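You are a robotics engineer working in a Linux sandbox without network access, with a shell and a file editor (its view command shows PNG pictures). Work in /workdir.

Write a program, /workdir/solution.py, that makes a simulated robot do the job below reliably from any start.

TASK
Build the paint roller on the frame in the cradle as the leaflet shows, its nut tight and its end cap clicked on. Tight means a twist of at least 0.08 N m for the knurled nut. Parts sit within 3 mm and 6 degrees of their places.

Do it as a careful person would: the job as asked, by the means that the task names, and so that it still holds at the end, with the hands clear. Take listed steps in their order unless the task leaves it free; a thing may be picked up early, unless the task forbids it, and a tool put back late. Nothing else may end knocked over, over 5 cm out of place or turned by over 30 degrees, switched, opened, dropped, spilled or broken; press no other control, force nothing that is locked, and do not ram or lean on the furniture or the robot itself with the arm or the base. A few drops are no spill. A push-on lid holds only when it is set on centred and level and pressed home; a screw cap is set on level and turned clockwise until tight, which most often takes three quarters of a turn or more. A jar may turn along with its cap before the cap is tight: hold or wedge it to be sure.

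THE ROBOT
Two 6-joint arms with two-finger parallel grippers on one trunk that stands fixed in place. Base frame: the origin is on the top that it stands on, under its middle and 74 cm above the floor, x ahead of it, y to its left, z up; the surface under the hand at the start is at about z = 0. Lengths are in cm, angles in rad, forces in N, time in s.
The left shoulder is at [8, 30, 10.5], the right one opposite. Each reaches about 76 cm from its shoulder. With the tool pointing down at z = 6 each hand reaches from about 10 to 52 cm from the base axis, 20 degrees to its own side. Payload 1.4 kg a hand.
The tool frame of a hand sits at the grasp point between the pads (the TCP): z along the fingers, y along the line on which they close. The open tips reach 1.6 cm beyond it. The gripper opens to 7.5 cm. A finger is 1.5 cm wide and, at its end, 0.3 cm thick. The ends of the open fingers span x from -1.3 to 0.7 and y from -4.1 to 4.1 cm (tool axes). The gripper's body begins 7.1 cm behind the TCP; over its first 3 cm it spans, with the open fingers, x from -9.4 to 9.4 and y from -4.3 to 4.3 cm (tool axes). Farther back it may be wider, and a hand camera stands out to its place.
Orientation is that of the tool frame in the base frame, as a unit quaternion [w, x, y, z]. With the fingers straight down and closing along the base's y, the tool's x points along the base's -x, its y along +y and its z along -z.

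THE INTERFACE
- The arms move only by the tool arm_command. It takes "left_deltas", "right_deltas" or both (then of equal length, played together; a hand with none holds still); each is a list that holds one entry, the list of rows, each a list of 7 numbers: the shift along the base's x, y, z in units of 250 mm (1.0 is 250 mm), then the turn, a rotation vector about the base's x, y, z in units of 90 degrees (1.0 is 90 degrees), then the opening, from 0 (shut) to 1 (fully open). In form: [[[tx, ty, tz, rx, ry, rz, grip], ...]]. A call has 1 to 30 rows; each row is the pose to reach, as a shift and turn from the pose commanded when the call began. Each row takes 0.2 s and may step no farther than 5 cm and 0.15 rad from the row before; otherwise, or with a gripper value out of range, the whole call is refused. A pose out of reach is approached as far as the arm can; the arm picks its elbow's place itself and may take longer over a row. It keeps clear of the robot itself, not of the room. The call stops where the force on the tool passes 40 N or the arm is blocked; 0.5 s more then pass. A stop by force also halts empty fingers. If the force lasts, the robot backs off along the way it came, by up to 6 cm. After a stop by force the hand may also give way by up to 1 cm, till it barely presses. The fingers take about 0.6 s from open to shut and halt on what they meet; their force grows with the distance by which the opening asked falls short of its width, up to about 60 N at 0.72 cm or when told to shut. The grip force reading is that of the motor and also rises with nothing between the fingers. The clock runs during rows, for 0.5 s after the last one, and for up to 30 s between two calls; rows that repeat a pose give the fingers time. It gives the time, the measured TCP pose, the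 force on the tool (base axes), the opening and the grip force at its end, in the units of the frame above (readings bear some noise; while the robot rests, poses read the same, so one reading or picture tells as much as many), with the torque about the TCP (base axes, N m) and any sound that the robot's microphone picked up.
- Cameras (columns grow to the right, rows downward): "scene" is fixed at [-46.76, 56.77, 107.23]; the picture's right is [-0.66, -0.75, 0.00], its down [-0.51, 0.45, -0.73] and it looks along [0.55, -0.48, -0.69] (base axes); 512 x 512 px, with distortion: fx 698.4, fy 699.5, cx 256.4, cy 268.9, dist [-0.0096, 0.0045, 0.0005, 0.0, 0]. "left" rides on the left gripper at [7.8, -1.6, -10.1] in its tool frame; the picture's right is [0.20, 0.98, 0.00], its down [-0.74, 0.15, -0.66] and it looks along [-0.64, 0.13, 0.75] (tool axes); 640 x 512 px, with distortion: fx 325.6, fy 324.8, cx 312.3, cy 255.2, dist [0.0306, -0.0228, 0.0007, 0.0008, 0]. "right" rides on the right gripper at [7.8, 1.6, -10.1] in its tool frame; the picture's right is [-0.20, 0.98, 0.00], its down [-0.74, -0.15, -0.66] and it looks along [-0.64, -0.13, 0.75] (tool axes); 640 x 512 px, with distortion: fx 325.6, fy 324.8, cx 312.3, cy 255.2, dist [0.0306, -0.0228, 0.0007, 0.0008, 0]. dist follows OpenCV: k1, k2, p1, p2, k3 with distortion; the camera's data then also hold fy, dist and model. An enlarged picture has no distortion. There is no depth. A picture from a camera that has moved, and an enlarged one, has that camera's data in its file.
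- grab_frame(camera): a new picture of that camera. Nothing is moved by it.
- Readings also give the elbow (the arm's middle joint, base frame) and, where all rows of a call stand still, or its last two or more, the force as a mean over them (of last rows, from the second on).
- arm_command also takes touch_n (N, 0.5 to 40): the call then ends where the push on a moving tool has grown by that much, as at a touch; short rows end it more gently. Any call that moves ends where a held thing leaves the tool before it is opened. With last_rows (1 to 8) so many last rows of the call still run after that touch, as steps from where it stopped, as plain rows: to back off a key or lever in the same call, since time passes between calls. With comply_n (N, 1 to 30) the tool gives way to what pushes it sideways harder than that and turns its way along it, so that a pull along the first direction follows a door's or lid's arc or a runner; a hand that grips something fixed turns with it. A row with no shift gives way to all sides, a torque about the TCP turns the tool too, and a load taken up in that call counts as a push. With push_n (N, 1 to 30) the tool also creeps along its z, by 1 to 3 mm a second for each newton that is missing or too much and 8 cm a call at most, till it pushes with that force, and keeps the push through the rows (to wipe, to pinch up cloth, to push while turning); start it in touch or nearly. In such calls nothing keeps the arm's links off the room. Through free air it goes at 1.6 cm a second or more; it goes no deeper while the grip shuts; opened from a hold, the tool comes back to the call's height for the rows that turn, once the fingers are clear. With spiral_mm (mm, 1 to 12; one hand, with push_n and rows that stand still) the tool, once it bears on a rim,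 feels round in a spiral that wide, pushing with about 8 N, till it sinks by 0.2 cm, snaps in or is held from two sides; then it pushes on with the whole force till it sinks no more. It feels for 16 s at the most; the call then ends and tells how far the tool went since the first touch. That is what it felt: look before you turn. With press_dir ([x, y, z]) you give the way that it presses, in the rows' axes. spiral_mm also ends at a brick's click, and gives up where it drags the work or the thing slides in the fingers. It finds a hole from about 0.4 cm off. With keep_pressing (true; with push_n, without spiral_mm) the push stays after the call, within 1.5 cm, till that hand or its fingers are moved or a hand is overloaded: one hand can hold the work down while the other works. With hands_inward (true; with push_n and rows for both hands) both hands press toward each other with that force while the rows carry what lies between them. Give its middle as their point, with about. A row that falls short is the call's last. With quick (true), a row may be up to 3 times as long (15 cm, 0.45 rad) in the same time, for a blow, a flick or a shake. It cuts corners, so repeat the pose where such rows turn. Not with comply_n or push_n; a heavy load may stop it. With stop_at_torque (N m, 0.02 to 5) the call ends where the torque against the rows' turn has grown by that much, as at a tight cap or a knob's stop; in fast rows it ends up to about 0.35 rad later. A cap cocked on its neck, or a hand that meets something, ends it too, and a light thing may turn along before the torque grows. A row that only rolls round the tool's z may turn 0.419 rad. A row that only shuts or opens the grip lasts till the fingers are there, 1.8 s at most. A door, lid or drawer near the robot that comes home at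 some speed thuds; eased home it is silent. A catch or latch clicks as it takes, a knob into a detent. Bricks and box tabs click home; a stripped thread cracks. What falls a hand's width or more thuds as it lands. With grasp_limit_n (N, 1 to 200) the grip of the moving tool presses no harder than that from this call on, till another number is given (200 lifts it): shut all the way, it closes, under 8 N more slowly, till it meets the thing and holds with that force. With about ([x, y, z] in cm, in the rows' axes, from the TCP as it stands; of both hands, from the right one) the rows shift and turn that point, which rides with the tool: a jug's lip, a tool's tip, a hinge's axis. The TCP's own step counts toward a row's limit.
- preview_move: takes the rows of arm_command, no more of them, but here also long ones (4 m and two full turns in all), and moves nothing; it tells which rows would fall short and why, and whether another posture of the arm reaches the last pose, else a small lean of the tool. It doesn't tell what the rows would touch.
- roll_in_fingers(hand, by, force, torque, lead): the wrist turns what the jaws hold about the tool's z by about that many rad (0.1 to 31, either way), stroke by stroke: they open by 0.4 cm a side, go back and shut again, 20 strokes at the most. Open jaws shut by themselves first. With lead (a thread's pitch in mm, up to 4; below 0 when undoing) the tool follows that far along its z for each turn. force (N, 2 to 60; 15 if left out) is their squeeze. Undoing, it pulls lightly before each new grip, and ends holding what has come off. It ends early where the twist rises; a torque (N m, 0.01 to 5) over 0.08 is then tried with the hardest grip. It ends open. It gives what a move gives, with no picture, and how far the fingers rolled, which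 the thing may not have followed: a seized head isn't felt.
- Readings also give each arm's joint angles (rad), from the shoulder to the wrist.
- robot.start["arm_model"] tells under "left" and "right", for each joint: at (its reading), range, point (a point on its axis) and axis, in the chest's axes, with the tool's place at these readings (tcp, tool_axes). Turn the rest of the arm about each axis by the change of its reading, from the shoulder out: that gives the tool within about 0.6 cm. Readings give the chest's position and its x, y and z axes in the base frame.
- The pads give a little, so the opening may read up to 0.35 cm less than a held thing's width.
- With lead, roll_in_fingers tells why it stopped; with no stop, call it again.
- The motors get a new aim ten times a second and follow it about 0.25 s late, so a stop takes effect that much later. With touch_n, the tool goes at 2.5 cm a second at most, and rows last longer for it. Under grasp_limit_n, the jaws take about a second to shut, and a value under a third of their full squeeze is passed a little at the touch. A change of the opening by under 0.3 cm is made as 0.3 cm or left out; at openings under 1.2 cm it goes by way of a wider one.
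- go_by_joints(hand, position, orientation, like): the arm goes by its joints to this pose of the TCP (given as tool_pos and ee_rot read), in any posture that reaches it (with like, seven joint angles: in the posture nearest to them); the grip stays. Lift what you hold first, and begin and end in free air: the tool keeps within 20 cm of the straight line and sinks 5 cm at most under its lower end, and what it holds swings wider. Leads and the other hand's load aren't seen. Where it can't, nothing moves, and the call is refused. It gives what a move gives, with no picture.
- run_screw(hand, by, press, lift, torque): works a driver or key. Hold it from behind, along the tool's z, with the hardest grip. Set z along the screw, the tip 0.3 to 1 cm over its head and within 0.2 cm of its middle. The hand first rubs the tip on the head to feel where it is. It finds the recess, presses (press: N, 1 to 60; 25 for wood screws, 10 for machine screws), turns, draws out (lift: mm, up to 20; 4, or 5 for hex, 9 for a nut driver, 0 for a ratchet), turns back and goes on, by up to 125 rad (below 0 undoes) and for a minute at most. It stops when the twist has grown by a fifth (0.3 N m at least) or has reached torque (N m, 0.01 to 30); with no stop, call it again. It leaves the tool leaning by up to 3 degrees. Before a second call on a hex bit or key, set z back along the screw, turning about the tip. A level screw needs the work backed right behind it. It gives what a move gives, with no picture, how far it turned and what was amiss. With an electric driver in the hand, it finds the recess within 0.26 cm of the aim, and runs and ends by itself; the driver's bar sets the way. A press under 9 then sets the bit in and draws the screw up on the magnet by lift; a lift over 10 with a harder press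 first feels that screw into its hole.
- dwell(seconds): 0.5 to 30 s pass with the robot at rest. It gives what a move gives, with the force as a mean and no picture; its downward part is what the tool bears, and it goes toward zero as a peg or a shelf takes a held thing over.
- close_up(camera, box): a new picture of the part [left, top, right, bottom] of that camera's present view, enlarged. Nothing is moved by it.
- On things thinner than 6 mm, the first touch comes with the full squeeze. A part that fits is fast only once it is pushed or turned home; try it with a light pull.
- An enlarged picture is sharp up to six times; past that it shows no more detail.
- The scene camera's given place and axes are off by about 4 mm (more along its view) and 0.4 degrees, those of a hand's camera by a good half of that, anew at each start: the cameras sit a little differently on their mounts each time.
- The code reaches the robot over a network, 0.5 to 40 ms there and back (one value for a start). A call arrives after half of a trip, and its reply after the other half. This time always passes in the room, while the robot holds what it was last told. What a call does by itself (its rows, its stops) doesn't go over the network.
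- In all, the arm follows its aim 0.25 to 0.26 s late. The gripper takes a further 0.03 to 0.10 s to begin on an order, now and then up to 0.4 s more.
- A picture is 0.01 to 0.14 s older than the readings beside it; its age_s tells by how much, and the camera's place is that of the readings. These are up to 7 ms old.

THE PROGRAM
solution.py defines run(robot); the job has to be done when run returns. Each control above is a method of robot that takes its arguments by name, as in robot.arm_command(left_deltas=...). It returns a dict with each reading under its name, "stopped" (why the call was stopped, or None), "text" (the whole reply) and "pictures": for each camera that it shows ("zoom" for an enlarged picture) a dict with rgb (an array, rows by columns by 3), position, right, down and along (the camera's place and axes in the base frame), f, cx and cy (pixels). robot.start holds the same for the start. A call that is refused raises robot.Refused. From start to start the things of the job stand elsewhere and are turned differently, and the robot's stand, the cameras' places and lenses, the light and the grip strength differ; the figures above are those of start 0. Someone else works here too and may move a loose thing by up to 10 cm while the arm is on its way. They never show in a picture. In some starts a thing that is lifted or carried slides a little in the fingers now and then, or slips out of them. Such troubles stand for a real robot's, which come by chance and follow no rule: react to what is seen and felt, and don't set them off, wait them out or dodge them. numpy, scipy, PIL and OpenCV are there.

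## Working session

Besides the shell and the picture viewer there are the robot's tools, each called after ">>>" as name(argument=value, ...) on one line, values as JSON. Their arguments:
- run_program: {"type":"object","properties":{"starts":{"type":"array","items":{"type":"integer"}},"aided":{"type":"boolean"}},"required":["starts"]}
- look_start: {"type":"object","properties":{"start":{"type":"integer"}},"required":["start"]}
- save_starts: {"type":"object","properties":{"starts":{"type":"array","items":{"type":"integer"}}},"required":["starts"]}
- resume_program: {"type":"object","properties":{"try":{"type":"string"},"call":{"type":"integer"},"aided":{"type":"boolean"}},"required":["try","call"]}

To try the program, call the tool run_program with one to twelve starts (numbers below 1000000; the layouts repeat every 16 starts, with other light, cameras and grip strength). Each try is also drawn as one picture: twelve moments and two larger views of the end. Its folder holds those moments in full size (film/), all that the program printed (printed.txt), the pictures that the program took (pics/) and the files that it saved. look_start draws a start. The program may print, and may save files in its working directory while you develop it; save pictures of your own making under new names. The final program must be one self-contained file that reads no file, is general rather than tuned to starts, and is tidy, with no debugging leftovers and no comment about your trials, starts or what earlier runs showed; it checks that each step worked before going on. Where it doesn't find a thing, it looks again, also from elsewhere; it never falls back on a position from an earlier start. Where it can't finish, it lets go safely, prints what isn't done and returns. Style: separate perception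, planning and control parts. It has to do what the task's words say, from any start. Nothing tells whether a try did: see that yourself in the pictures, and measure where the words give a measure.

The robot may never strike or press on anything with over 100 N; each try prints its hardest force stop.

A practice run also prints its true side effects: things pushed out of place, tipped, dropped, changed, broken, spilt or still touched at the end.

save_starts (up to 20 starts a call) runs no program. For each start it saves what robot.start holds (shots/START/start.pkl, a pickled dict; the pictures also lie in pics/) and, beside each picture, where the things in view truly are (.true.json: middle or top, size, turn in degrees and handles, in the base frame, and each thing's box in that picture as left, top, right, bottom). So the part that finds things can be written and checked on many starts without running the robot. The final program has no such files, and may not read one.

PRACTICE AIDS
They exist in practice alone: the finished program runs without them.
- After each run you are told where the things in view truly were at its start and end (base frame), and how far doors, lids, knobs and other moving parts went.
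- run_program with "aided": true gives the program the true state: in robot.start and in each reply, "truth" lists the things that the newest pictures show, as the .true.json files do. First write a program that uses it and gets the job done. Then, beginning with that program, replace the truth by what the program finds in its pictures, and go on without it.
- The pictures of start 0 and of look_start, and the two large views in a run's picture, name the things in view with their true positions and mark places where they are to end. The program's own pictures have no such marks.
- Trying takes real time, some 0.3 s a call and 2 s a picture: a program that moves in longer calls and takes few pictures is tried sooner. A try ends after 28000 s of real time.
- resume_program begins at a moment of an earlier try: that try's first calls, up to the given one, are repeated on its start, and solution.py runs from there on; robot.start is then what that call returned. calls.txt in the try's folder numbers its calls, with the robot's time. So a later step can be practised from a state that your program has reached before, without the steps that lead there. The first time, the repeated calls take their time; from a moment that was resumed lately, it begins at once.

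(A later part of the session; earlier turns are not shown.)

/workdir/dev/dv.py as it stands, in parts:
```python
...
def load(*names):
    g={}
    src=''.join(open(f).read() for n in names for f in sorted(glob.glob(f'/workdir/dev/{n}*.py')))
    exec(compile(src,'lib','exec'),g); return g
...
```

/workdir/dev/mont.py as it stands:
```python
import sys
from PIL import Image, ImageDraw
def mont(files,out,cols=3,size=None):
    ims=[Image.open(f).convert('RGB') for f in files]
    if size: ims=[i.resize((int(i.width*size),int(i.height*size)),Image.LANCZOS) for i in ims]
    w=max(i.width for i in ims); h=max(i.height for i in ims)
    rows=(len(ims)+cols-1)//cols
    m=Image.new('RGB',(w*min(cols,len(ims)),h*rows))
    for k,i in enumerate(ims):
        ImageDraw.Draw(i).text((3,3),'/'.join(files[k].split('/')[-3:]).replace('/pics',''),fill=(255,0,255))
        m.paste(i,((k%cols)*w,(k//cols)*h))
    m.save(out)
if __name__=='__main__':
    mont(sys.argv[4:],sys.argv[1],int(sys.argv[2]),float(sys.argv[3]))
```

```bash
cd /workdir; cat dev/p2_vision.py dev/dv.py
```

```text
# ======================================================================================
# Perception: pictures and the fitting of shapes to them
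# ======================================================================================

class View:
    """One picture with its lens; camera is the pose that the robot gave for it."""

    ORIENTATIONS = 8

    def __init__(self, picture):
        self.rgb = np.asarray(picture["rgb"], np.float32)
        self.size = np.array(self.rgb.shape[1::-1])
        axes = np.array([picture["right"], picture["down"], picture["along"]], float).T
        self.camera = pose(picture["position"], Rotation.from_matrix(axes).as_matrix())
        self.focal = np.array([picture["f"], picture.get("fy", picture["f"])], float)
        self.centre = np.array([picture["cx"], picture["cy"]], float)
        self.distortion = np.asarray(picture.get("dist", np.zeros(5)), float)
        self.smooth = cv2.GaussianBlur(self.rgb, (0, 0), 0.7)
        self._edge_maps = {}

    def pixels(self, points):
        """Where points, given in the camera's frame, show."""
        flat = points[..., :2] / np.maximum(points[..., 2:], 0.1)
        return self._distorted(flat) * self.focal + self.centre

    def rays(self, pixels):
        """The sight lines of pixels in the camera's frame, at a depth of one."""
        seen = (np.asarray(pixels, float) - self.centre) / self.focal
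        flat = seen
        for _ in range(3):
            flat = seen - (self._distorted(flat) - flat)
        return np.concatenate([flat, np.ones_like(flat[..., :1])], -1)

    def _distorted(self, flat):
        k1, k2, p1, p2, _ = self.distortion
        x, y = flat[..., 0], flat[..., 1]
        r2 = np.minimum(x * x + y * y, 2.0)
        gain = 1 + k1 * r2 + k2 * r2 * r2
        return np.stack([x * gain + 2 * p1 * x * y + p2 * (r2 + 2 * x * x),
                         y * gain + 2 * p2 * x * y + p1 * (r2 + 2 * y * y)], -1)

    def shows(self, pixels, margin=0):
        return ((pixels >= margin) & (pixels <= self.size - 1 - margin)).all(-1)

    def read(self, image, pixels):
        """The image's values at a two-dimensional array of pixels."""
        pixels = np.asarray(pixels, np.float32)
        return cv2.remap(image, pixels[..., 0], pixels[..., 1], cv2.INTER_LINEAR, borderMode=cv2.BORDER_REPLICATE)

    def edge_map(self, blur):
        """Per direction, how near each pixel is to an edge that runs across that direction."""
        if blur not in self._edge_maps:
            dx, dy = (cv2.Sobel(self.smooth, cv2.CV_32F, *order) / 8 for order in ((1, 0), (0, 1)))
            xx, yy, xy = (dx * dx).sum(2), (dy * dy).sum(2), (dx * dy).sum(2)
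            strength = np.sqrt(np.hypot(xx - yy, 2 * xy))
            strength = strength / (cv2.GaussianBlur(strength, (0, 0), 3) + 3 * np.median(strength) + 1)
            direction = np.arctan2(2 * xy, xx - yy)
            layers = []
            for k in range(self.ORIENTATIONS):
                agreement = np.maximum(np.cos(direction - 2 * math.pi * k / self.ORIENTATIONS), 0) ** 3
                layer = np.minimum(strength, 1) * agreement
                layer = cv2.dilate(layer, cv2.getStructuringElement(cv2.MORPH_ELLIPSE, (int(blur) // 2 * 2 + 1,) * 2))
                layers.append(cv2.GaussianBlur(layer, (0, 0), blur / 2))
            self._edge_maps[blur] = np.stack(layers)
        return self._edge_maps[blur]

    def nearest_edges(self, pixels, normals, reach):
        """Along each normal, the distance to the likeliest edge and that edge's contrast."""
        spacing = 0.5 if reach < 8 else 1.0
        along = np.arange(-reach - 1.5, reach + 1.51, spacing)
        line = pixels[:, None] + along[None, :, None] * normals[:, None]
        sideways = normals[:, None, ::-1] * [1, -1]
        profile = sum(self.read(self.smooth, line + k * sideways) for k in (-1.5, 0, 1.5)) / 3
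        lag = int(1 / spacing)
        slope = np.linalg.norm(profile[:, 2 * lag:] - profile[:, :-2 * lag], axis=2) / 2
        along = along[lag:-lag]
        before, here, after = slope[:, :-2], slope[:, 1:-1], slope[:, 2:]
        merit = np.sqrt(here) * np.exp(-(along[1:-1] / reach) ** 2) * ((here >= before) & (here > after))
        rows, best = np.arange(len(pixels)), merit.argmax(1)
        before, here, after = before[rows, best], here[rows, best], after[rows, best]
        fraction = np.clip((after - before) / np.maximum(2 * (2 * here - before - after), 1e-6), -0.5, 0.5)
        return along[1:-1][best] + fraction * spacing, here * (merit[rows, best] > 0)


class Outline:
    """The edges of a shape that one view shows of it, for a pose of the shape in its camera's frame.

    covers lists (shape, pose in the camera's frame) of things that may stand in front.
    """

    def __init__(self, view, shape, placed, covers=(), spacing=5):
        self.view = view
        eye = inverse(placed)[:3, 3]
        step = spacing * max(np.linalg.norm(eye), 8) / view.focal[0]
        points, tangents = shape.edges(eye, step)
        seen = carry(placed, points)
        keep = (seen[:, 2] > 2) & view.shows(view.pixels(seen), 3)
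        keep &= np.linalg.norm(np.cross(unit(points - eye), tangents), axis=1) > 0.25
        for cover, cover_placed in covers:
            back = inverse(cover_placed)
            keep &= ~cover.hides(back[:3, 3], carry(back, seen), 0.08)
        self.points, self.tangents = points[keep], tangents[keep]

    def drawn(self, placed):
        """The points' pixels and the edges' normals in the picture."""
        pixels = self.view.pixels(carry(placed, self.points))
        ahead = self.view.pixels(carry(placed, self.points + 0.02 * self.tangents))
        return pixels, unit(ahead - pixels)[:, ::-1] * [1, -1]

    def equations(self, placed, reach):
        """Edge misses in pixels, their change with a twist of the shape, and their weights."""
        pixels, normals = self.drawn(placed)
        miss, contrast = self.view.nearest_edges(pixels, normals, reach)
        x, y, z = carry(placed, self.points).T
        across = np.c_[normals, -(normals[:, 0] * x + normals[:, 1] * y) / z] * (self.view.focal[0] / z)[:, None]
        across = across @ placed[:3, :3]
        return miss, np.c_[across, np.cross(self.points, across)], np.clip((contrast - 1) / 4, 0, 1)

    def support(self, placed, tolerance):
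        """The share of the points that lie on an edge of the picture."""
        if len(self.points) == 0:
            return 0.0
        miss, _, weight = self.equations(placed, 3 * tolerance)
        return float(np.mean((np.abs(miss) < tolerance) * np.minimum(2 * weight, 1)))


def refine(view, shape, guess, spread, reaches, covers=(), start=None):
    """Draws a shape's pose onto the edges of a picture.

    guess is the expected pose in the camera's frame; the columns of spread are twists of the
    shape of one standard deviation each.  Returns the pose and the support that it finds.
    """
    placed = guess if start is None else start
    to_sigmas = np.linalg.pinv(spread)
    for reach in reaches:
        outline = Outline(view, shape, placed, covers)
        if len(outline.points) < 8:
            return placed, 0.0
        for _ in range(2):
            miss, jacobian, weight = outline.equations(placed, reach)
            jacobian = jacobian @ spread
            gone = to_sigmas @ untwist(inverse(guess) @ placed)
            change = np.zeros(len(gone))
            for scale in (reach / 2, reach / 3, reach / 4):
                trust = weight / (1 + ((miss - jacobian @ change) / scale) ** 2) ** 2 / scale ** 2 / 4
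                normal = jacobian.T @ (jacobian * trust[:, None]) + np.eye(len(gone))
                change = np.linalg.solve(normal, jacobian.T @ (trust * miss) - gone)
            placed = placed @ twist(spread @ change)
    return placed, outline.support(placed, max(1.0, reaches[-1] / 2.5))


def search(view, shape, guess, spread, blurs, covers=(), patches=(), keep=3):
    """The few poses near the guess that best match a picture's edges, found by sampling.

    patches lists (points of the shape, image) whose values are added to the match.
    """
    outline = Outline(view, shape, guess, covers, spacing=10)
    if len(outline.points) < 8:
        return [guess]
    normals = outline.drawn(guess)[1]
    layer = np.round(np.arctan2(normals[:, 1], normals[:, 0]) / math.pi * view.ORIENTATIONS).astype(int) % view.ORIENTATIONS
    random = np.random.default_rng(0)

    def lookup(samples, points):
        twists = samples @ spread.T
        turned = Rotation.from_rotvec(twists[:, 3:]).as_matrix()
        moved = points @ (guess[:3, :3] @ turned).transpose(0, 2, 1) + carry(guess, twists[:, :3])[:, None]
        pixels = np.clip(np.round(view.pixels(moved)), 0, view.size - 1).astype(int)
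        return pixels[..., 1], pixels[..., 0]

    def merit(samples, blur):
        value = view.edge_map(blur)[(layer, *lookup(samples, outline.points))].mean(1)
        for points, image in patches:
            value += image[lookup(samples, points)].mean(1)
        return value - 0.002 * (samples ** 2).sum(1)

    samples = random.normal(size=(3000, spread.shape[1])) * 1.2
    for blur in blurs:
        best = samples[np.argsort(-merit(samples, blur))[:40]]
        parents = best[random.integers(len(best), size=(3, 800))]
        samples = np.vstack([best, parents[0] + random.uniform(0.05, 0.6, (800, 1)) * (parents[1] - parents[2])])
    return [guess @ twist(spread @ x) for x in samples[np.argsort(-merit(samples, blurs[-1]))[:keep * 8:8]]]


def spread_about(frame, shift, angle):
    """Twists of one standard deviation along and about the axes of a frame, given in the shape's."""
    axes, origin = frame[:3, :3].T, frame[:3, 3]
    shifts = [np.r_[s * axis, 0, 0, 0] for s, axis in zip(np.broadcast_to(shift, 3), axes) if s]
    turns = [a * np.r_[np.cross(origin, axis), axis] for a, axis in zip(np.broadcast_to(angle, 3), axes) if a]
    return np.array(shifts + turns).T
import pickle,glob,json,time,os
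import numpy as np, cv2
from PIL import Image
np.set_printoptions(precision=3,suppress=True,linewidth=170)
def load(*names):
    g={}
    src=''.join(open(f).read() for n in names for f in sorted(glob.glob(f'/workdir/dev/{n}*.py')))
    exec(compile(src,'lib','exec'),g); return g
def overlay(view,items,scale=2,crop=None,label=''):
    im=cv2.resize(view.rgb.clip(0,255).astype(np.uint8),None,fx=scale,fy=scale,interpolation=cv2.INTER_CUBIC)
    for px,col in items:
        for u,v in px: cv2.circle(im,(int(round(((u+.5)*scale-.5)*8)),int(round(((v+.5)*scale-.5)*8))),8,col,-1,cv2.LINE_AA,3)
    if crop is not None: im=np.ascontiguousarray(im[int(crop[1]*scale):int(crop[3]*scale),int(crop[0]*scale):int(crop[2]*scale)])
    cv2.putText(im,label,(3,14),0,0.5,(255,0,255),1)
    return im
def sheet(ims,out,cols):
    w=max(i.shape[1] for i in ims); h=max(i.shape[0] for i in ims)
    m=np.zeros((h*((len(ims)+cols-1)//cols),w*cols,3),np.uint8)
    for k,i in enumerate(ims): m[k//cols*h:k//cols*h+i.shape[0],k%cols*w:k%cols*w+i.shape[1]]=i
    Image.fromarray(m).save(out)
def all_edges(L,shape,eye,step):
    h=shape.hides; shape.hides=lambda e,p,m: np.zeros(len(p),bool)
    P,T=shape.edges(eye,step); del shape.hides
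    return P,T
def bundle(L,build,D,free,items,iters=5,reach=(3,2.5,2,2,2),sig=0.1,verbose=True):
    """items: dict(view,P,spread,covers,[arg]); refines dims D[free] and poses."""
    D=dict(D); D0=dict(D)
    for it in range(iters):
        cache={}
        def shapes(arg):
            if arg not in cache:
                a=() if arg is None else (arg,)
                cache[arg]=(build(D,*a),[build({**D,k:D[k]+1e-4},*a) for k in free])
            return cache[arg]
        H=np.eye(len(free))/sig**2; b=np.array([(D0[k]-D[k])/sig**2 for k in free]); back=[]; rms=[]
        for e in items:
            S,Sk=shapes(e.get('arg'))
            v,P=e['view'],e['P']; eye=L['inverse'](P)[:3,3]
            o=L['Outline'](v,S,P,e.get('covers',()),spacing=4)
            step=4*max(np.linalg.norm(eye),8)/v.focal[0]
            A,_=all_edges(L,S,eye,step)
            from scipy.spatial import cKDTree
            idx=cKDTree(A).query(o.points)[1]
            r=reach[min(it,len(reach)-1)]*e.get('rs',1)
            miss,J,w=o.equations(P,r)
            K=np.zeros((len(miss),len(free)))
            for j,s in enumerate(Sk):
                B,_=all_edges(L,s,eye,step)
                if len(B)==len(A): K[:,j]=(J[:,:3]*(B-A)[idx]).sum(1)/1e-4
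            w=w/(1+(miss/(r/3))**2)**2/e.get('rs',1)**2
            J=J@e['spread']; g=np.linalg.pinv(e['spread'])@L['untwist'](L['inverse'](e['guess'])@P) if 'guess' in e else np.zeros(J.shape[1])
            N=np.linalg.inv(J.T@(J*w[:,None])+np.eye(J.shape[1])); C=K.T@(J*w[:,None]); bj=J.T@(w*miss)-g
            H+=K.T@(K*w[:,None])-C@N@C.T; b+=K.T@(w*miss)-C@N@bj
            back.append((N,C,bj)); rms.append(np.sqrt((w*miss**2).sum()/w.sum()))
        x=np.linalg.solve(H,b)
        for k,d in zip(free,x): D[k]+=d
        for e,(N,C,bj) in zip(items,back): e['P']=e['P']@L['twist'](e['spread']@N@(bj-C.T@x))
        if verbose: print(it,'rms',np.mean(rms).round(3),'step',np.abs(x).max().round(3))
    sd=np.sqrt(np.diag(np.linalg.inv(H)))
    print(', '.join('%s=%.3f(%d)'%(k,D[k],1000*s) for k,s in zip(free,sd)))
    return D
```

```bash
cd /workdir; cat dev/c1.py dev/f2.py dev/base0.py
```

```text
import sys; sys.path.insert(0,'/workdir/dev')
from dv import *
globals().update(load('p0','p2'))
D=dict(px0=-2.95,px1=24.15,py=3.0,pz=1.2,rx0=-1.15,ry=1.6,sy=.36,rz=3.0,cx0=3.65,cx1=7.75,cz=6.9,ox0=19.55,ox1=21.45,oy=2.25,oz=8.2,ey=1.37,ez=10,tx0=23.2,tx1=24.1,tz=10,ty=2.2,wz=3.8,wr=.55,tip=16.4,hz=9.5,h0=10.9,h1=12.0,h2=22,h3=23.1,hr=1.3,hr0=.85,hr3=.9,bx=7.5,ax=4.5,thr=14.2,sr=.3)
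def cradle(D):
    g=type('G',(),D); s=Shape()
    s.box((g.px0,g.px1),(-g.py,g.py),(0,g.pz))
    for k in (-1,1):
        s.box((g.rx0,g.cx0),(k*g.sy,k*g.ry),(g.pz,g.rz))
        s.box((g.cx0,g.cx1),(k*g.sy,k*g.ry),(g.pz,g.cz))
        s.box((g.cx1,g.ox0),(k*g.sy,k*g.ry),(g.pz,g.rz))
        s.box((g.ox0,g.ox1),(k*g.ey,k*g.oy),(g.oz,g.ez))
    s.box((g.ox0,g.ox1),(-g.oy,g.oy),(g.pz,g.oz))
    s.box((g.tx0,g.tx1),(-g.ty,g.ty),(g.pz,g.tz))
    s.lathe([(g.sr,g.wz),(g.sr,g.tip-.1),(g.sr-.1,g.tip)],rims=[2])
    s.lathe([(g.wr,g.wz-.2),(g.wr,g.wz)],rims=[1])
    s.lathe([(g.hr0,g.h0),(g.hr,g.h1),(g.hr,g.h2),(g.hr3,g.h3)],(0,0,g.hz),EX,rims=[0,3])
    s.lathe([(.3,g.bx),(.3,g.h0)],(0,0,g.hz),EX,rims=[])
    d=np.array([g.bx-g.ax,0,g.hz-2.4]); s.lathe([(.3,0),(.3,np.linalg.norm(d))],(g.ax,0,2.4),d,rims=[])
    return s
def green(v):
    r,g,b=v.smooth.transpose(2,0,1)
    return cv2.GaussianBlur(((g>1.3*r+3)&(g>1.15*b)).astype(np.float32),(0,0),2)*0.15
if __name__=='__main__':
  S=cradle(D); W=pose([25,1,0]); ims=[]; res=[]
  hp=np.array([[x,y,9.5] for x in np.arange(12,22,1.) for y in (-.8,.8)])
  for st in (1,7,14):
    log=pickle.load(open(f'/workdir/runs/004_start{st}/log.pkl','rb'))
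    for i,e in enumerate(log):
        if e['cam']=='scene' or (e['box'] and e['box'][0]==260) or e['read'][e['cam']+'_width']<7: continue
        v=View(e['pic']); g=inverse(v.camera)@W
        q=e['read'][e['cam']+'_ee_rot']; T=pose(e['read'][e['cam']+'_tool_pos'],Rotation.from_quat([*q[1:],q[0]]).as_matrix())
        sp=spread_about(inverse(W)@T,.5,2.5*DEG)
        t=time.time()
        c=search(v,S,g,sp,(12,12,8,8,5,5,3),patches=[(hp,green(v))])
        P,s=max((refine(v,S,g,sp,(6,4,3,2.5),start=x) for x in c),key=lambda a:a[1])
        err=untwist(inverse(T)@W@inverse(P)@inverse(v.camera)@T)
        print(st,i,e['cam'],bool(e['box']),'%.2f'%s,err[:3],err[3:]/DEG,'%.1f'%(time.time()-t))
        res.append((st,i,P,s))
        if st==7: ims.append(overlay(v,[(Outline(v,S,P).drawn(P)[0],(0,255,255))],1.5,(100,0,640,330) if not e['box'] else None,f'{i} {s:.2f}'))
  sheet(ims[1:5]+ims[7:11],'/tmp/a.png',3); pickle.dump(res,open('/tmp/res.pkl','wb'))
import sys; sys.path.insert(0,'/workdir/dev')
from dv import *
L=load('p0','p2'); globals().update(L)
F=dict(xf=.68,zt=1.57,xt=-.6,t0=.28,z1=-1.3,x1=-3.1,t1=.75,z2=-5.5,t2=2.6,y0=0.,y1=0.05,tm=.2)
def fingers(D,w):
    g=type('G',(),D); s=Shape()
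    for k in (-1,1):
        f=lambda c:np.array([[x,k*(w/2+y),z] for x,y,z in c])
        s.solid(f([(g.xf,g.y0,g.zt),(g.xt,g.y0,g.zt),(g.xf,g.t0,g.zt),(g.xt,g.t0,g.zt),(g.x1,g.y1,g.z1),(g.xf,g.t1,g.z1),(g.xf,g.y1,g.z1),(g.x1,.5,g.z1)]),[(0,1),(0,2),(1,4),(2,5)])
        s.solid(f([(g.xf,g.t1,g.z1),(g.xf,g.t2,g.z2),(g.xf,g.y1,g.z1),(g.xf,.2,g.z2),(g.x1,g.y1,g.z1),(g.x1,.5,g.z1),(-7,.2,g.z2),(-7,1.5,g.z2)]),[(0,1)])
    return s
def tool(read,h):
    q=read[h+'_ee_rot']; return pose(read[h+'_tool_pos'],Rotation.from_quat([*q[1:],q[0]]).as_matrix())
if __name__=='__main__':
  items=[]
  data=[]
  for st in range(16):
    d=pickle.load(open(f'/workdir/shots/{st}/start.pkl','rb'))
    for h in ('left','right'): data.append((st,h,d['pictures'][h],d))
  for e in pickle.load(open('/workdir/runs/005_start7/log.pkl','rb'))[8:]: data.append((107,e['cam'],e['pic'],e['read']))
  for st,h,pic,d in data:
    v=View(pic); g=inverse(v.camera)@tool(d,h); w=d[h+'_width']
    sp=spread_about(inverse(g),.25,.15*DEG); S=fingers(F,w)
    c=search(v,S,g,sp,(8,8,5,5,3))
    P,s=max((refine(v,S,g,sp,(6,4,3,2.5),start=x) for x in c),key=lambda a:a[1])
    items.append(dict(view=v,P=P,guess=g,spread=sp,arg=w,st=st,h=h,s=s))
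  F2=bundle(L,fingers,F,[k for k in F if k not in('z2','zt','xf','tm')],items,iters=12,reach=(4,4,3,3,2.5,2),sig=.2)
  ims=[]
  for e in items:
    v=e['view']; S=fingers(F2,e['arg']); P,s=refine(v,S,e['guess'],e['spread'],(3,2.5),start=e['P'])
    m=inverse(P); m0=inverse(e['guess'])
    if e['st'] in (0,1,7,14,107): print(e['st'],e['h'],e['arg'],'%.2f'%s,m0[:3,3],m[:3,3]-m0[:3,3],turn_vector(m[:3,:3]@m0[:3,:3].T)/DEG)
    e['d']=m[:3,3]-m0[:3,3]
    if e['st'] in (0,107): ims.append(overlay(v,[(Outline(v,S,P).drawn(P)[0],(0,255,255))],2,(150,160,490,330)))
  for h in ('left','right'):
    d=np.array([e['d'] for e in items if e['h']==h and e['st']<100]); print(h,d.mean(0),d.std(0))
  sheet(ims[:6],'/tmp/a.png',3)
import numpy as np, pickle, json, math
from scipy.spatial.transform import Rotation as Rot
np.set_printoptions(precision=3,suppress=True,linewidth=160)
BASE={'left':np.array([6.,30.]),'right':np.array([6.,-30.])}
def orient(yaw,tilt):
    down=np.diag([-1.,1.,-1.])
    return Rot.from_euler('z',yaw).as_matrix()@Rot.from_euler('y',-tilt).as_matrix()@down
def radial(h,p): return math.atan2(p[1]-BASE[h][1],p[0]-BASE[h][0])
class A:
    def __init__(s,robot):
        s.r=robot; s.last=robot.start; s.grip={'left':1.,'right':1.}
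        s.truth=robot.start.get('truth')
    def pose(s,h):
        q=s.last[h+'_ee_rot']
        return np.array(s.last[h+'_tool_pos']),Rot.from_quat([q[1],q[2],q[3],q[0]]).as_matrix()
    def upd(s,r):
        if 'left_tool_pos' in r: s.last=r
        if 'truth' in r: s.truth=r['truth']
        return r
    def delta(s,h,dp,rv=(0,0,0),grip=None,step=3.,hold=0,n=None,**kw):
        dp=np.array(dp,float); rv=np.array(rv,float)
        if grip is not None: s.grip[h]=grip
        if n is None: n=max(1,int(np.ceil(max(np.linalg.norm(dp)/step,np.linalg.norm(rv)/0.12))))
        rows=[[*(dp*i/n/25),*(rv*i/n/(np.pi/2)),s.grip[h]] for i in range(1,n+1)]
        rows+= [rows[-1]]*hold
        return s.upd(s.r.arm_command(**{h+'_deltas':[[[float(x) for x in r] for r in rows]]},**kw))
    def goto(s,h,p,R,it=1,**kw):
        for i in range(it):
            p0,R0=s.pose(h)
            r=s.delta(h,np.array(p)-p0,Rot.from_matrix(R@R0.T).as_rotvec(),**kw)
            p1,R1=s.pose(h)
            print(h,'err',p1-p,np.degrees(Rot.from_matrix(R1@R.T).as_rotvec()),'F',r[h+'_ft_force'],'t',r['t'],r['stopped'],list(r.get('pictures',{})))
        return r
```

View /workdir/start0/pics/000_scene.png

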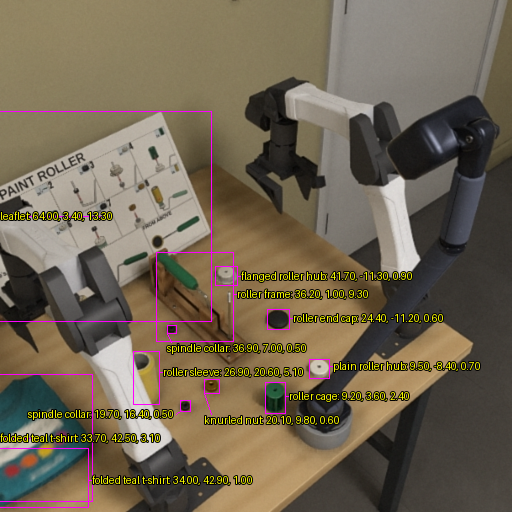

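```bash
cd /workdir; cat solution.py; python3 - <<'E'
import json,glob
for s in range(16):
    f=glob.glob(f'shots/{s}/**/*scene*.true.json',recursive=True)
    d=json.load(open(f[0]))
    if s==0: print(json.dumps(d)[:1800])
    th=d if isinstance(d,list) else d.get('things')
    print(s,[(t['name'].replace('roller ','')[:8],round(t['centre'][0]),round(t['centre'][1])) for t in th if any(k in t['name'] for k in('collar','hub','cage','nut','sleeve','cap'))])
E
python3 dev/mont.py /tmp/m.png 4 0.8 $(for s in 0 1 2 3 4 5 6 7 8 9 10 11 12 13 14 15; do ls shots/$s/pics/*scene.png | head -1; done)
```

```text
import numpy as np, pickle, json, math
from scipy.spatial.transform import Rotation as Rot
np.set_printoptions(precision=3,suppress=True,linewidth=160)
BASE={'left':np.array([6.,30.]),'right':np.array([6.,-30.])}
def orient(yaw,tilt):
    down=np.diag([-1.,1.,-1.])
    return Rot.from_euler('z',yaw).as_matrix()@Rot.from_euler('y',-tilt).as_matrix()@down
def radial(h,p): return math.atan2(p[1]-BASE[h][1],p[0]-BASE[h][0])
class A:
    def __init__(s,robot):
        s.r=robot; s.last=robot.start; s.grip={'left':1.,'right':1.}
        s.truth=robot.start.get('truth')
    def pose(s,h):
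        q=s.last[h+'_ee_rot']
        return np.array(s.last[h+'_tool_pos']),Rot.from_quat([q[1],q[2],q[3],q[0]]).as_matrix()
    def upd(s,r):
        if 'left_tool_pos' in r: s.last=r
        if 'truth' in r: s.truth=r['truth']
        return r
    def delta(s,h,dp,rv=(0,0,0),grip=None,step=3.,hold=0,n=None,**kw):
        dp=np.array(dp,float); rv=np.array(rv,float)
        if grip is not None: s.grip[h]=grip
        if n is None: n=max(1,int(np.ceil(max(np.linalg.norm(dp)/step,np.linalg.norm(rv)/0.12))))
        rows=[[*(dp*i/n/25),*(rv*i/n/(np.pi/2)),s.grip[h]] for i in range(1,n+1)]
        rows+= [rows[-1]]*hold
        return s.upd(s.r.arm_command(**{h+'_deltas':[[[float(x) for x in r] for r in rows]]},**kw))
    def goto(s,h,p,R,it=1,**kw):
        for i in range(it):
            p0,R0=s.pose(h)
            r=s.delta(h,np.array(p)-p0,Rot.from_matrix(R@R0.T).as_rotvec(),**kw)
            p1,R1=s.pose(h)
        return r
def run(robot):
    a=A(robot)
    d=math.radians
    log=[]
    cmd={h:list(a.pose(h)) for h in BASE}
    old=a.delta
    def delta(h,dp,rv=(0,0,0),**kw):
        r=old(h,dp,rv,**kw)
        cmd[h][0]=cmd[h][0]+dp; cmd[h][1]=Rot.from_rotvec(rv).as_matrix()@cmd[h][1]
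        log.append(dict(h=h,cmd=list(cmd[h]),dp=dp,rv=rv,read={k:v for k,v in r.items() if k!='pictures'}))
        return r
    a.delta=delta
    def shot(c):
        log[-1]['pic']=robot.grab_frame(camera=c)['pictures'][c]
    S=np.array([25,1,20.5])
    rng=np.random.default_rng(0)
    for h,sg in (('left',1),('right',-1)):
        a.goto(h,[30,sg*20,24],orient(radial(h,[30,sg*20]),d(25)))
        a.goto(h,S,orient(radial(h,S),d(20)),it=2)
        az=radial(h,S); rad=np.array([math.cos(az),math.sin(az),0]); tan=np.array([-rad[1],rad[0],0]); up=np.array([0,0,1.])
        for ax in (rad,tan,up):
            for s in [1]*5+[-1]*8+[1]*3:
                a.delta(h,ax*s*.15)
                if ax is tan and h=='left': shot(h)
        for s in [1]*4+[-1]*8+[1]*4: a.delta(h,np.zeros(3),up*s*d(1))
        for k in range(4):
            dp=rng.normal(size=3)*.5
            for x in (dp,-dp):
                a.delta(h,x); shot(h); a.delta(h,np.zeros(3),hold=3)
        a.goto(h,[30,sg*30,24],orient(0,d(25)))
    pickle.dump((robot.start['arm_model'],log),open('log.pkl','wb'))
{"time_s": 0.0, "things": [{"name": "spindle collar", "centre": [19.7, 16.4, 0.5], "size": [1.8, 1.8, 0.9], "yaw": 11.0, "tilt": 0, "foot_top_z": [0.0, 0.9], "box": [180, 400, 190, 411]}, {"name": "spindle collar", "centre": [36.9, 7.0, 0.5], "size": [1.8, 1.8, 0.9], "yaw": 168.0, "tilt": 0, "foot_top_z": [0.0, 0.9], "box": [167, 325, 176, 333]}, {"name": "flanged roller hub", "centre": [41.7, -11.3, 0.9], "size": [4.8, 4.8, 1.8], "yaw": -9.0, "tilt": 0, "foot_top_z": [0.0, 1.8], "box": [215, 266, 237, 285]}, {"name": "roller cage", "centre": [9.2, 3.6, 2.4], "size": [3.6, 3.6, 4.8], "yaw": -167.0, "tilt": 0, "foot_top_z": [0.0, 4.8], "box": [265, 382, 285, 413]}, {"name": "plain roller hub", "centre": [9.5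, -8.4, 0.7], "size": [3.7, 3.7, 1.4], "yaw": 111.0, "tilt": 0, "foot_top_z": [0.0, 1.4], "box": [309, 359, 329, 378]}, {"name": "roller sleeve", "centre": [26.9, 20.6, 5.1], "size": [5.6, 5.6, 10.2], "yaw": -8.0, "tilt": 0, "foot_top_z": [0.0, 10.2], "box": [133, 351, 159, 404]}, {"name": "knurled nut", "centre": [20.1, 9.8, 0.6], "size": [2.5, 2.5, 1.1], "yaw": -65.0, "tilt": 0, "foot_top_z": [0.0, 1.1], "box": [204, 379, 219, 393]}, {"name": "roller end cap", "centre": [24.4, -11.2, 0.6], "size": [4.6, 4.6, 1.2], "yaw": -60.0, "tilt": 0, "foot_top_z": [0.0, 1.2], "box": [267, 309, 289, 329]}, {"name": "folded teal t-shirt", "centre": [33.7, 42.5, 3.1], "size": [18.9, 22.9, 2.1], "yaw": -89.0, "tilt": 0, "foot_top_z": [1.8, 4.3], "box": [-13, 374, 92, 501]}, {"name": "folded teal t-shirt", "centre": [34.0, 42.9, 1.0], "size": [18.9, 22.9, 2.1], "yaw": -91.0, "tilt": 0, "foot_top_z": [-0.2, 2.2], "box": [-13, 448, 88, 507]}, {"name": "roller frame", "centre": [36.2, 1.0, 9.3], "size": [23.6, 2.6, 14.2], "yaw": 0.0, "tilt": 0, "foot_top_z": [2.1, 16.4], "box": [156, 2
0 [('spindle ', 20, 16), ('spindle ', 37, 7), ('flanged ', 42, -11), ('cage', 9, 4), ('plain hu', 10, -8), ('sleeve', 27, 21), ('knurled ', 20, 10), ('end cap', 24, -11)]
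1 [('spindle ', 8, -4), ('spindle ', 39, 13), ('flanged ', 30, 26), ('cage', 25, 9), ('plain hu', 32, 11), ('sleeve', 16, 23), ('knurled ', 36, -14), ('end cap', 10, 5)]
2 [('spindle ', 20, -6), ('spindle ', 16, 22), ('flanged ', 37, -12), ('cage', 32, 10), ('plain hu', 29, -7), ('sleeve', 12, -6), ('knurled ', 10, -17), ('end cap', 40, -26)]
3 [('spindle ', 17, -18), ('spindle ', 36, -27), ('flanged ', 35, 12), ('cage', 27, 11), ('plain hu', 13, -8), ('sleeve', 15, 11), ('knurled ', 43, -7), ('end cap', 33, -17)]
4 [('spindle ', 24, 20), ('spindle ', 31, -30), ('flanged ', 22, 8), ('cage', 45, 15), ('plain hu', 15, 2), ('sleeve', 30, 11), ('knurled ', 25, -16), ('end cap', 20, -28)]
5 [('spindle ', 36, 22), ('spindle ', 25, -15), ('flanged ', 14, 5), ('cage', 38, -8), ('plain hu', 42, 9), ('sleeve', 23, 25), ('knurled ', 23, 15), ('end cap', 41, -24)]
6 [('spindle ', 46, 18), ('spindle ', 35, -9), ('flanged ', 32, 16), ('cage', 26, 26), ('plain hu', 28, -21), ('sleeve', 17, 24), ('knurled ', 42, -9), ('end cap', 15, 5)]
7 [('spindle ', 38, -18), ('spindle ', 40, 10), ('flanged ', 14, 6), ('cage', 20, -11), ('plain hu', 40, -11), ('sleeve', 18, 16), ('knurled ', 28, -12), ('end cap', 29, -22)]
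8 [('spindle ', 27, -14), ('spindle ', 17, 3), ('flanged ', 29, 13), ('cage', 20, -12), ('plain hu', 46, 10), ('sleeve', 42, 23), ('knurled ', 13, -12), ('end cap', 29, -30)]
9 [('spindle ', 18, -2), ('spindle ', 39, -7), ('flanged ', 36, 18), ('cage', 15, 10), ('plain hu', 25, 15), ('sleeve', 28, 26), ('knurled ', 37, -16), ('end cap', 9, -6)]
10 [('spindle ', 48, 18), ('spindle ', 37, -11), ('flanged ', 33, 14), ('cage', 21, 14), ('plain hu', 25, -20), ('sleeve', 12, 8), ('knurled ', 39, -6), ('end cap', 13, -1)]
11 [('spindle ', 24, 17), ('spindle ', 37, -6), ('flanged ', 36, 17), ('cage', 10, 1), ('plain hu', 23, -16), ('sleeve', 45, 16), ('knurled ', 31, -8), ('end cap', 44, -18)]
12 [('spindle ', 31, 27), ('spindle ', 34, -6), ('flanged ', 14, -10), ('cage', 22, 16), ('plain hu', 44, 13), ('sleeve', 14, 8), ('knurled ', 40, -8), ('end cap', 33, -29)]
13 [('spindle ', 47, 15), ('spindle ', 20, -6), ('flanged ', 25, 19), ('cage', 15, 4), ('sleeve', 36, 16), ('knurled ', 45, -26), ('end cap', 24, -23)]
14 [('spindle ', 24, 13), ('spindle ', 27, -16), ('flanged ', 28, 20), ('cage', 42, 12), ('plain hu', 27, -10), ('sleeve', 18, 20), ('knurled ', 17, 2), ('end cap', 37, -17)]
15 [('spindle ', 33, -17), ('spindle ', 20, 14), ('flanged ', 38, 22), ('cage', 33, -8), ('plain hu', 39, -7), ('sleeve', 41, 12), ('knurled ', 27, -16), ('end cap', 8, -12)]
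```

View /tmp/m.png

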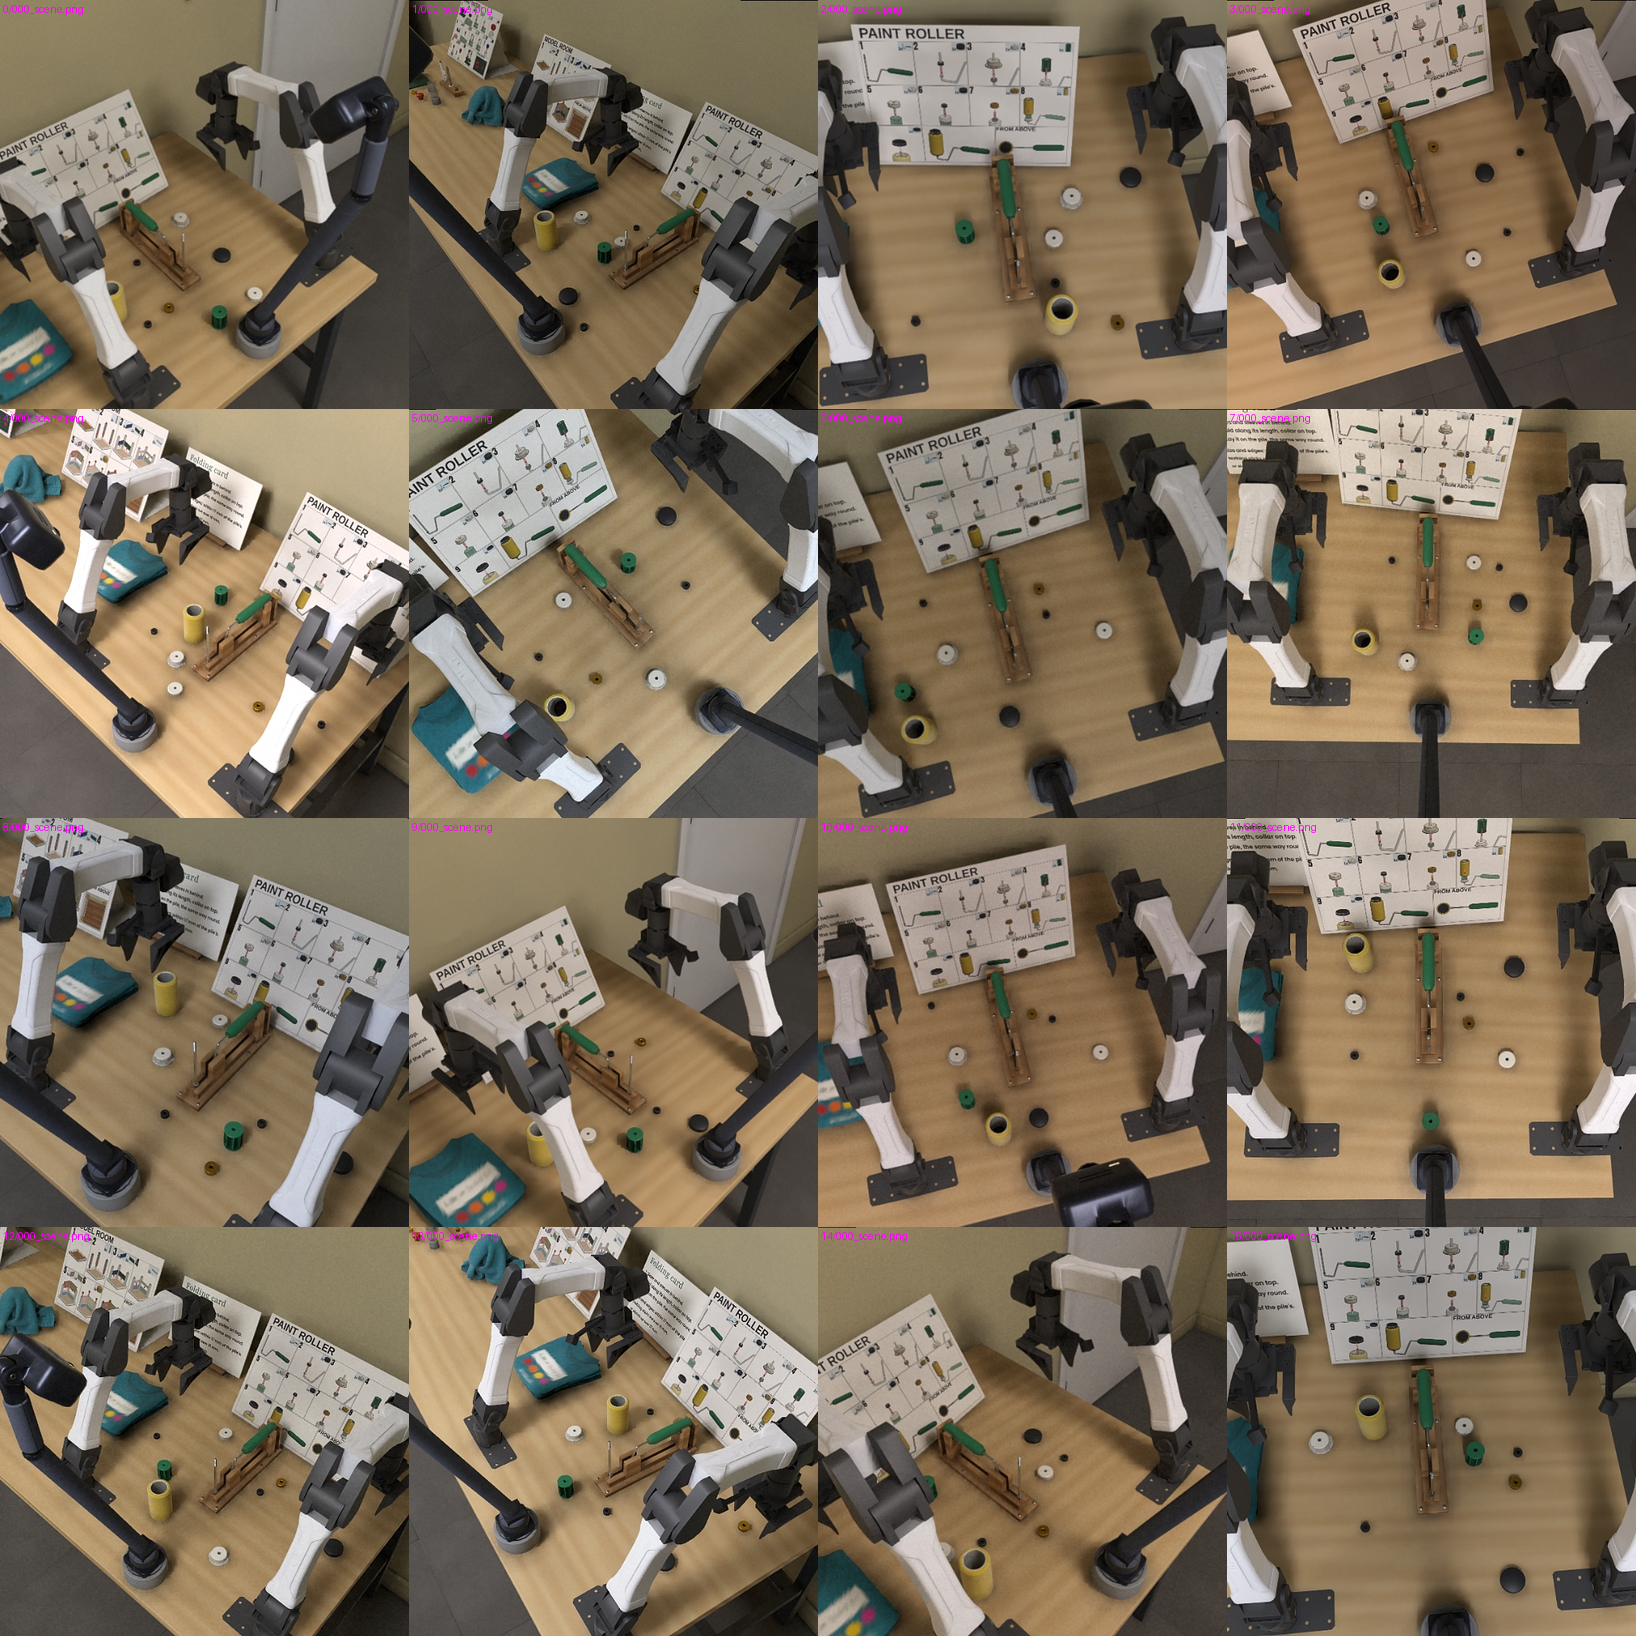

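```bash
cd /workdir; python3 - <<'E'
import json,glob,pickle
for s in range(16):
    f=glob.glob(f'shots/{s}/**/*scene*.true.json',recursive=True)
    th=json.load(open(f[0]))['things']
    print(s,[(t['name'][:9],t['centre'],t['size'],t['yaw'],t['tilt']) for t in th if any(k in t['name'] for k in('leaflet',)) and abs(t['centre'][1])<20], sorted({t['name'][:14] for t in th if not any(k in t['name'] for k in('collar','hub','cage','nut','sleeve','cap','leaflet','frame','shirt')) and t['centre'][1]<45}))
d=pickle.load(open('shots/0/start.pkl','rb'))
print(d['arm_model']['left']); print([k for k in d])
E
```

```text
0 [('leaflet', [64.0, 3.4, 13.3], [42.0, 19.3, 26.5], -87.0, 0)] []
1 [('leaflet', [65.1, -1.1, 13.3], [42.0, 19.3, 26.5], -92.0, 0)] []
2 [('leaflet', [57.2, 5.7, 13.3], [42.0, 19.3, 26.5], -99.0, 0)] []
3 [('leaflet', [61.8, -4.5, 13.3], [42.0, 19.3, 26.5], -85.0, 0)] []
4 [('leaflet', [63.6, -11.7, 13.3], [42.0, 19.3, 26.5], -95.0, 0)] []
5 [('leaflet', [64.3, 2.0, 13.3], [42.0, 19.3, 26.5], -95.0, 0)] []
6 [('leaflet', [64.1, -4.1, 13.3], [42.0, 19.3, 26.5], -85.0, 0)] []
7 [('leaflet', [63.4, 2.4, 13.3], [42.0, 19.3, 26.5], -96.0, 0)] []
8 [('leaflet', [62.0, -2.4, 13.3], [42.0, 19.3, 26.5], -94.0, 0)] []
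9 [('leaflet', [63.8, 1.1, 13.3], [42.0, 19.3, 26.5], -89.0, 0)] []
10 [('leaflet', [61.7, -0.1, 13.3], [42.0, 19.3, 26.5], -88.0, 0)] []
11 [('leaflet', [63.1, 5.3, 13.3], [42.0, 19.3, 26.5], -86.0, 0)] []
12 [('leaflet', [60.6, -3.4, 13.3], [42.0, 19.3, 26.5], -93.0, 0)] []
13 [('leaflet', [65.5, 2.4, 13.3], [42.0, 19.3, 26.5], -89.0, 0)] []
14 [('leaflet', [63.5, 3.1, 13.3], [42.0, 19.3, 26.5], -81.0, 0)] []
15 [('leaflet', [65.8, -0.9, 13.3], [42.0, 19.3, 26.5], -90.0, 0)] []
{'at': [0.00436, 0.43319, 0.0, 1.27444, 1.42768, 1.56155, 0.01082], 'range': [[-2.58309, 3.01942], [-1.53589, 2.05949], [0.0, 0.0], [0.03491, 3.05433], [-1.53589, 1.53589], [0.03491, 3.10669], [-2.05949, 2.05949]], 'point': [[6.0, 30.0, -4.09], [8.0, 29.99, 0.0], [8.0, 29.99, 0.0], [19.08, 29.94, 23.97], [44.17, 29.83, 26.57], [48.17, 29.81, 19.2], [44.24, 29.8, 15.64]], 'axis': [[0.0, 0.0, -1.0], [0.0044, 1.0, 0.0], [0.0, 0.0, 0.0], [0.0044, 1.0, 0.0], [0.0044, 1.0, 0.0], [1.0, -0.0044, 0.0063], [-0.0063, 0.0092, 0.9999]], 'slides': [False, False, False, False, False, False, False], 'tcp': [39.92, 29.65, 2.51], 'tool_axes': [[-1.0, -0.0064, -0.0062], [-0.0063, 0.9999, -0.0093], [0.0063, -0.0092, -0.9999]]}
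['stopped', 'text', 't', 'left_tool_pos', 'left_ee_rot', 'left_ft_force', 'left_moment', 'left_width', 'left_grasp_force', 'left_joint angles', 'left_elbow', 'right_tool_pos', 'right_ee_rot', 'right_ft_force', 'right_moment', 'right_width', 'right_grasp_force', 'right_joint angles', 'right_elbow', 'chest position', 'chest axes', 'pictures', 'arm_model']
```

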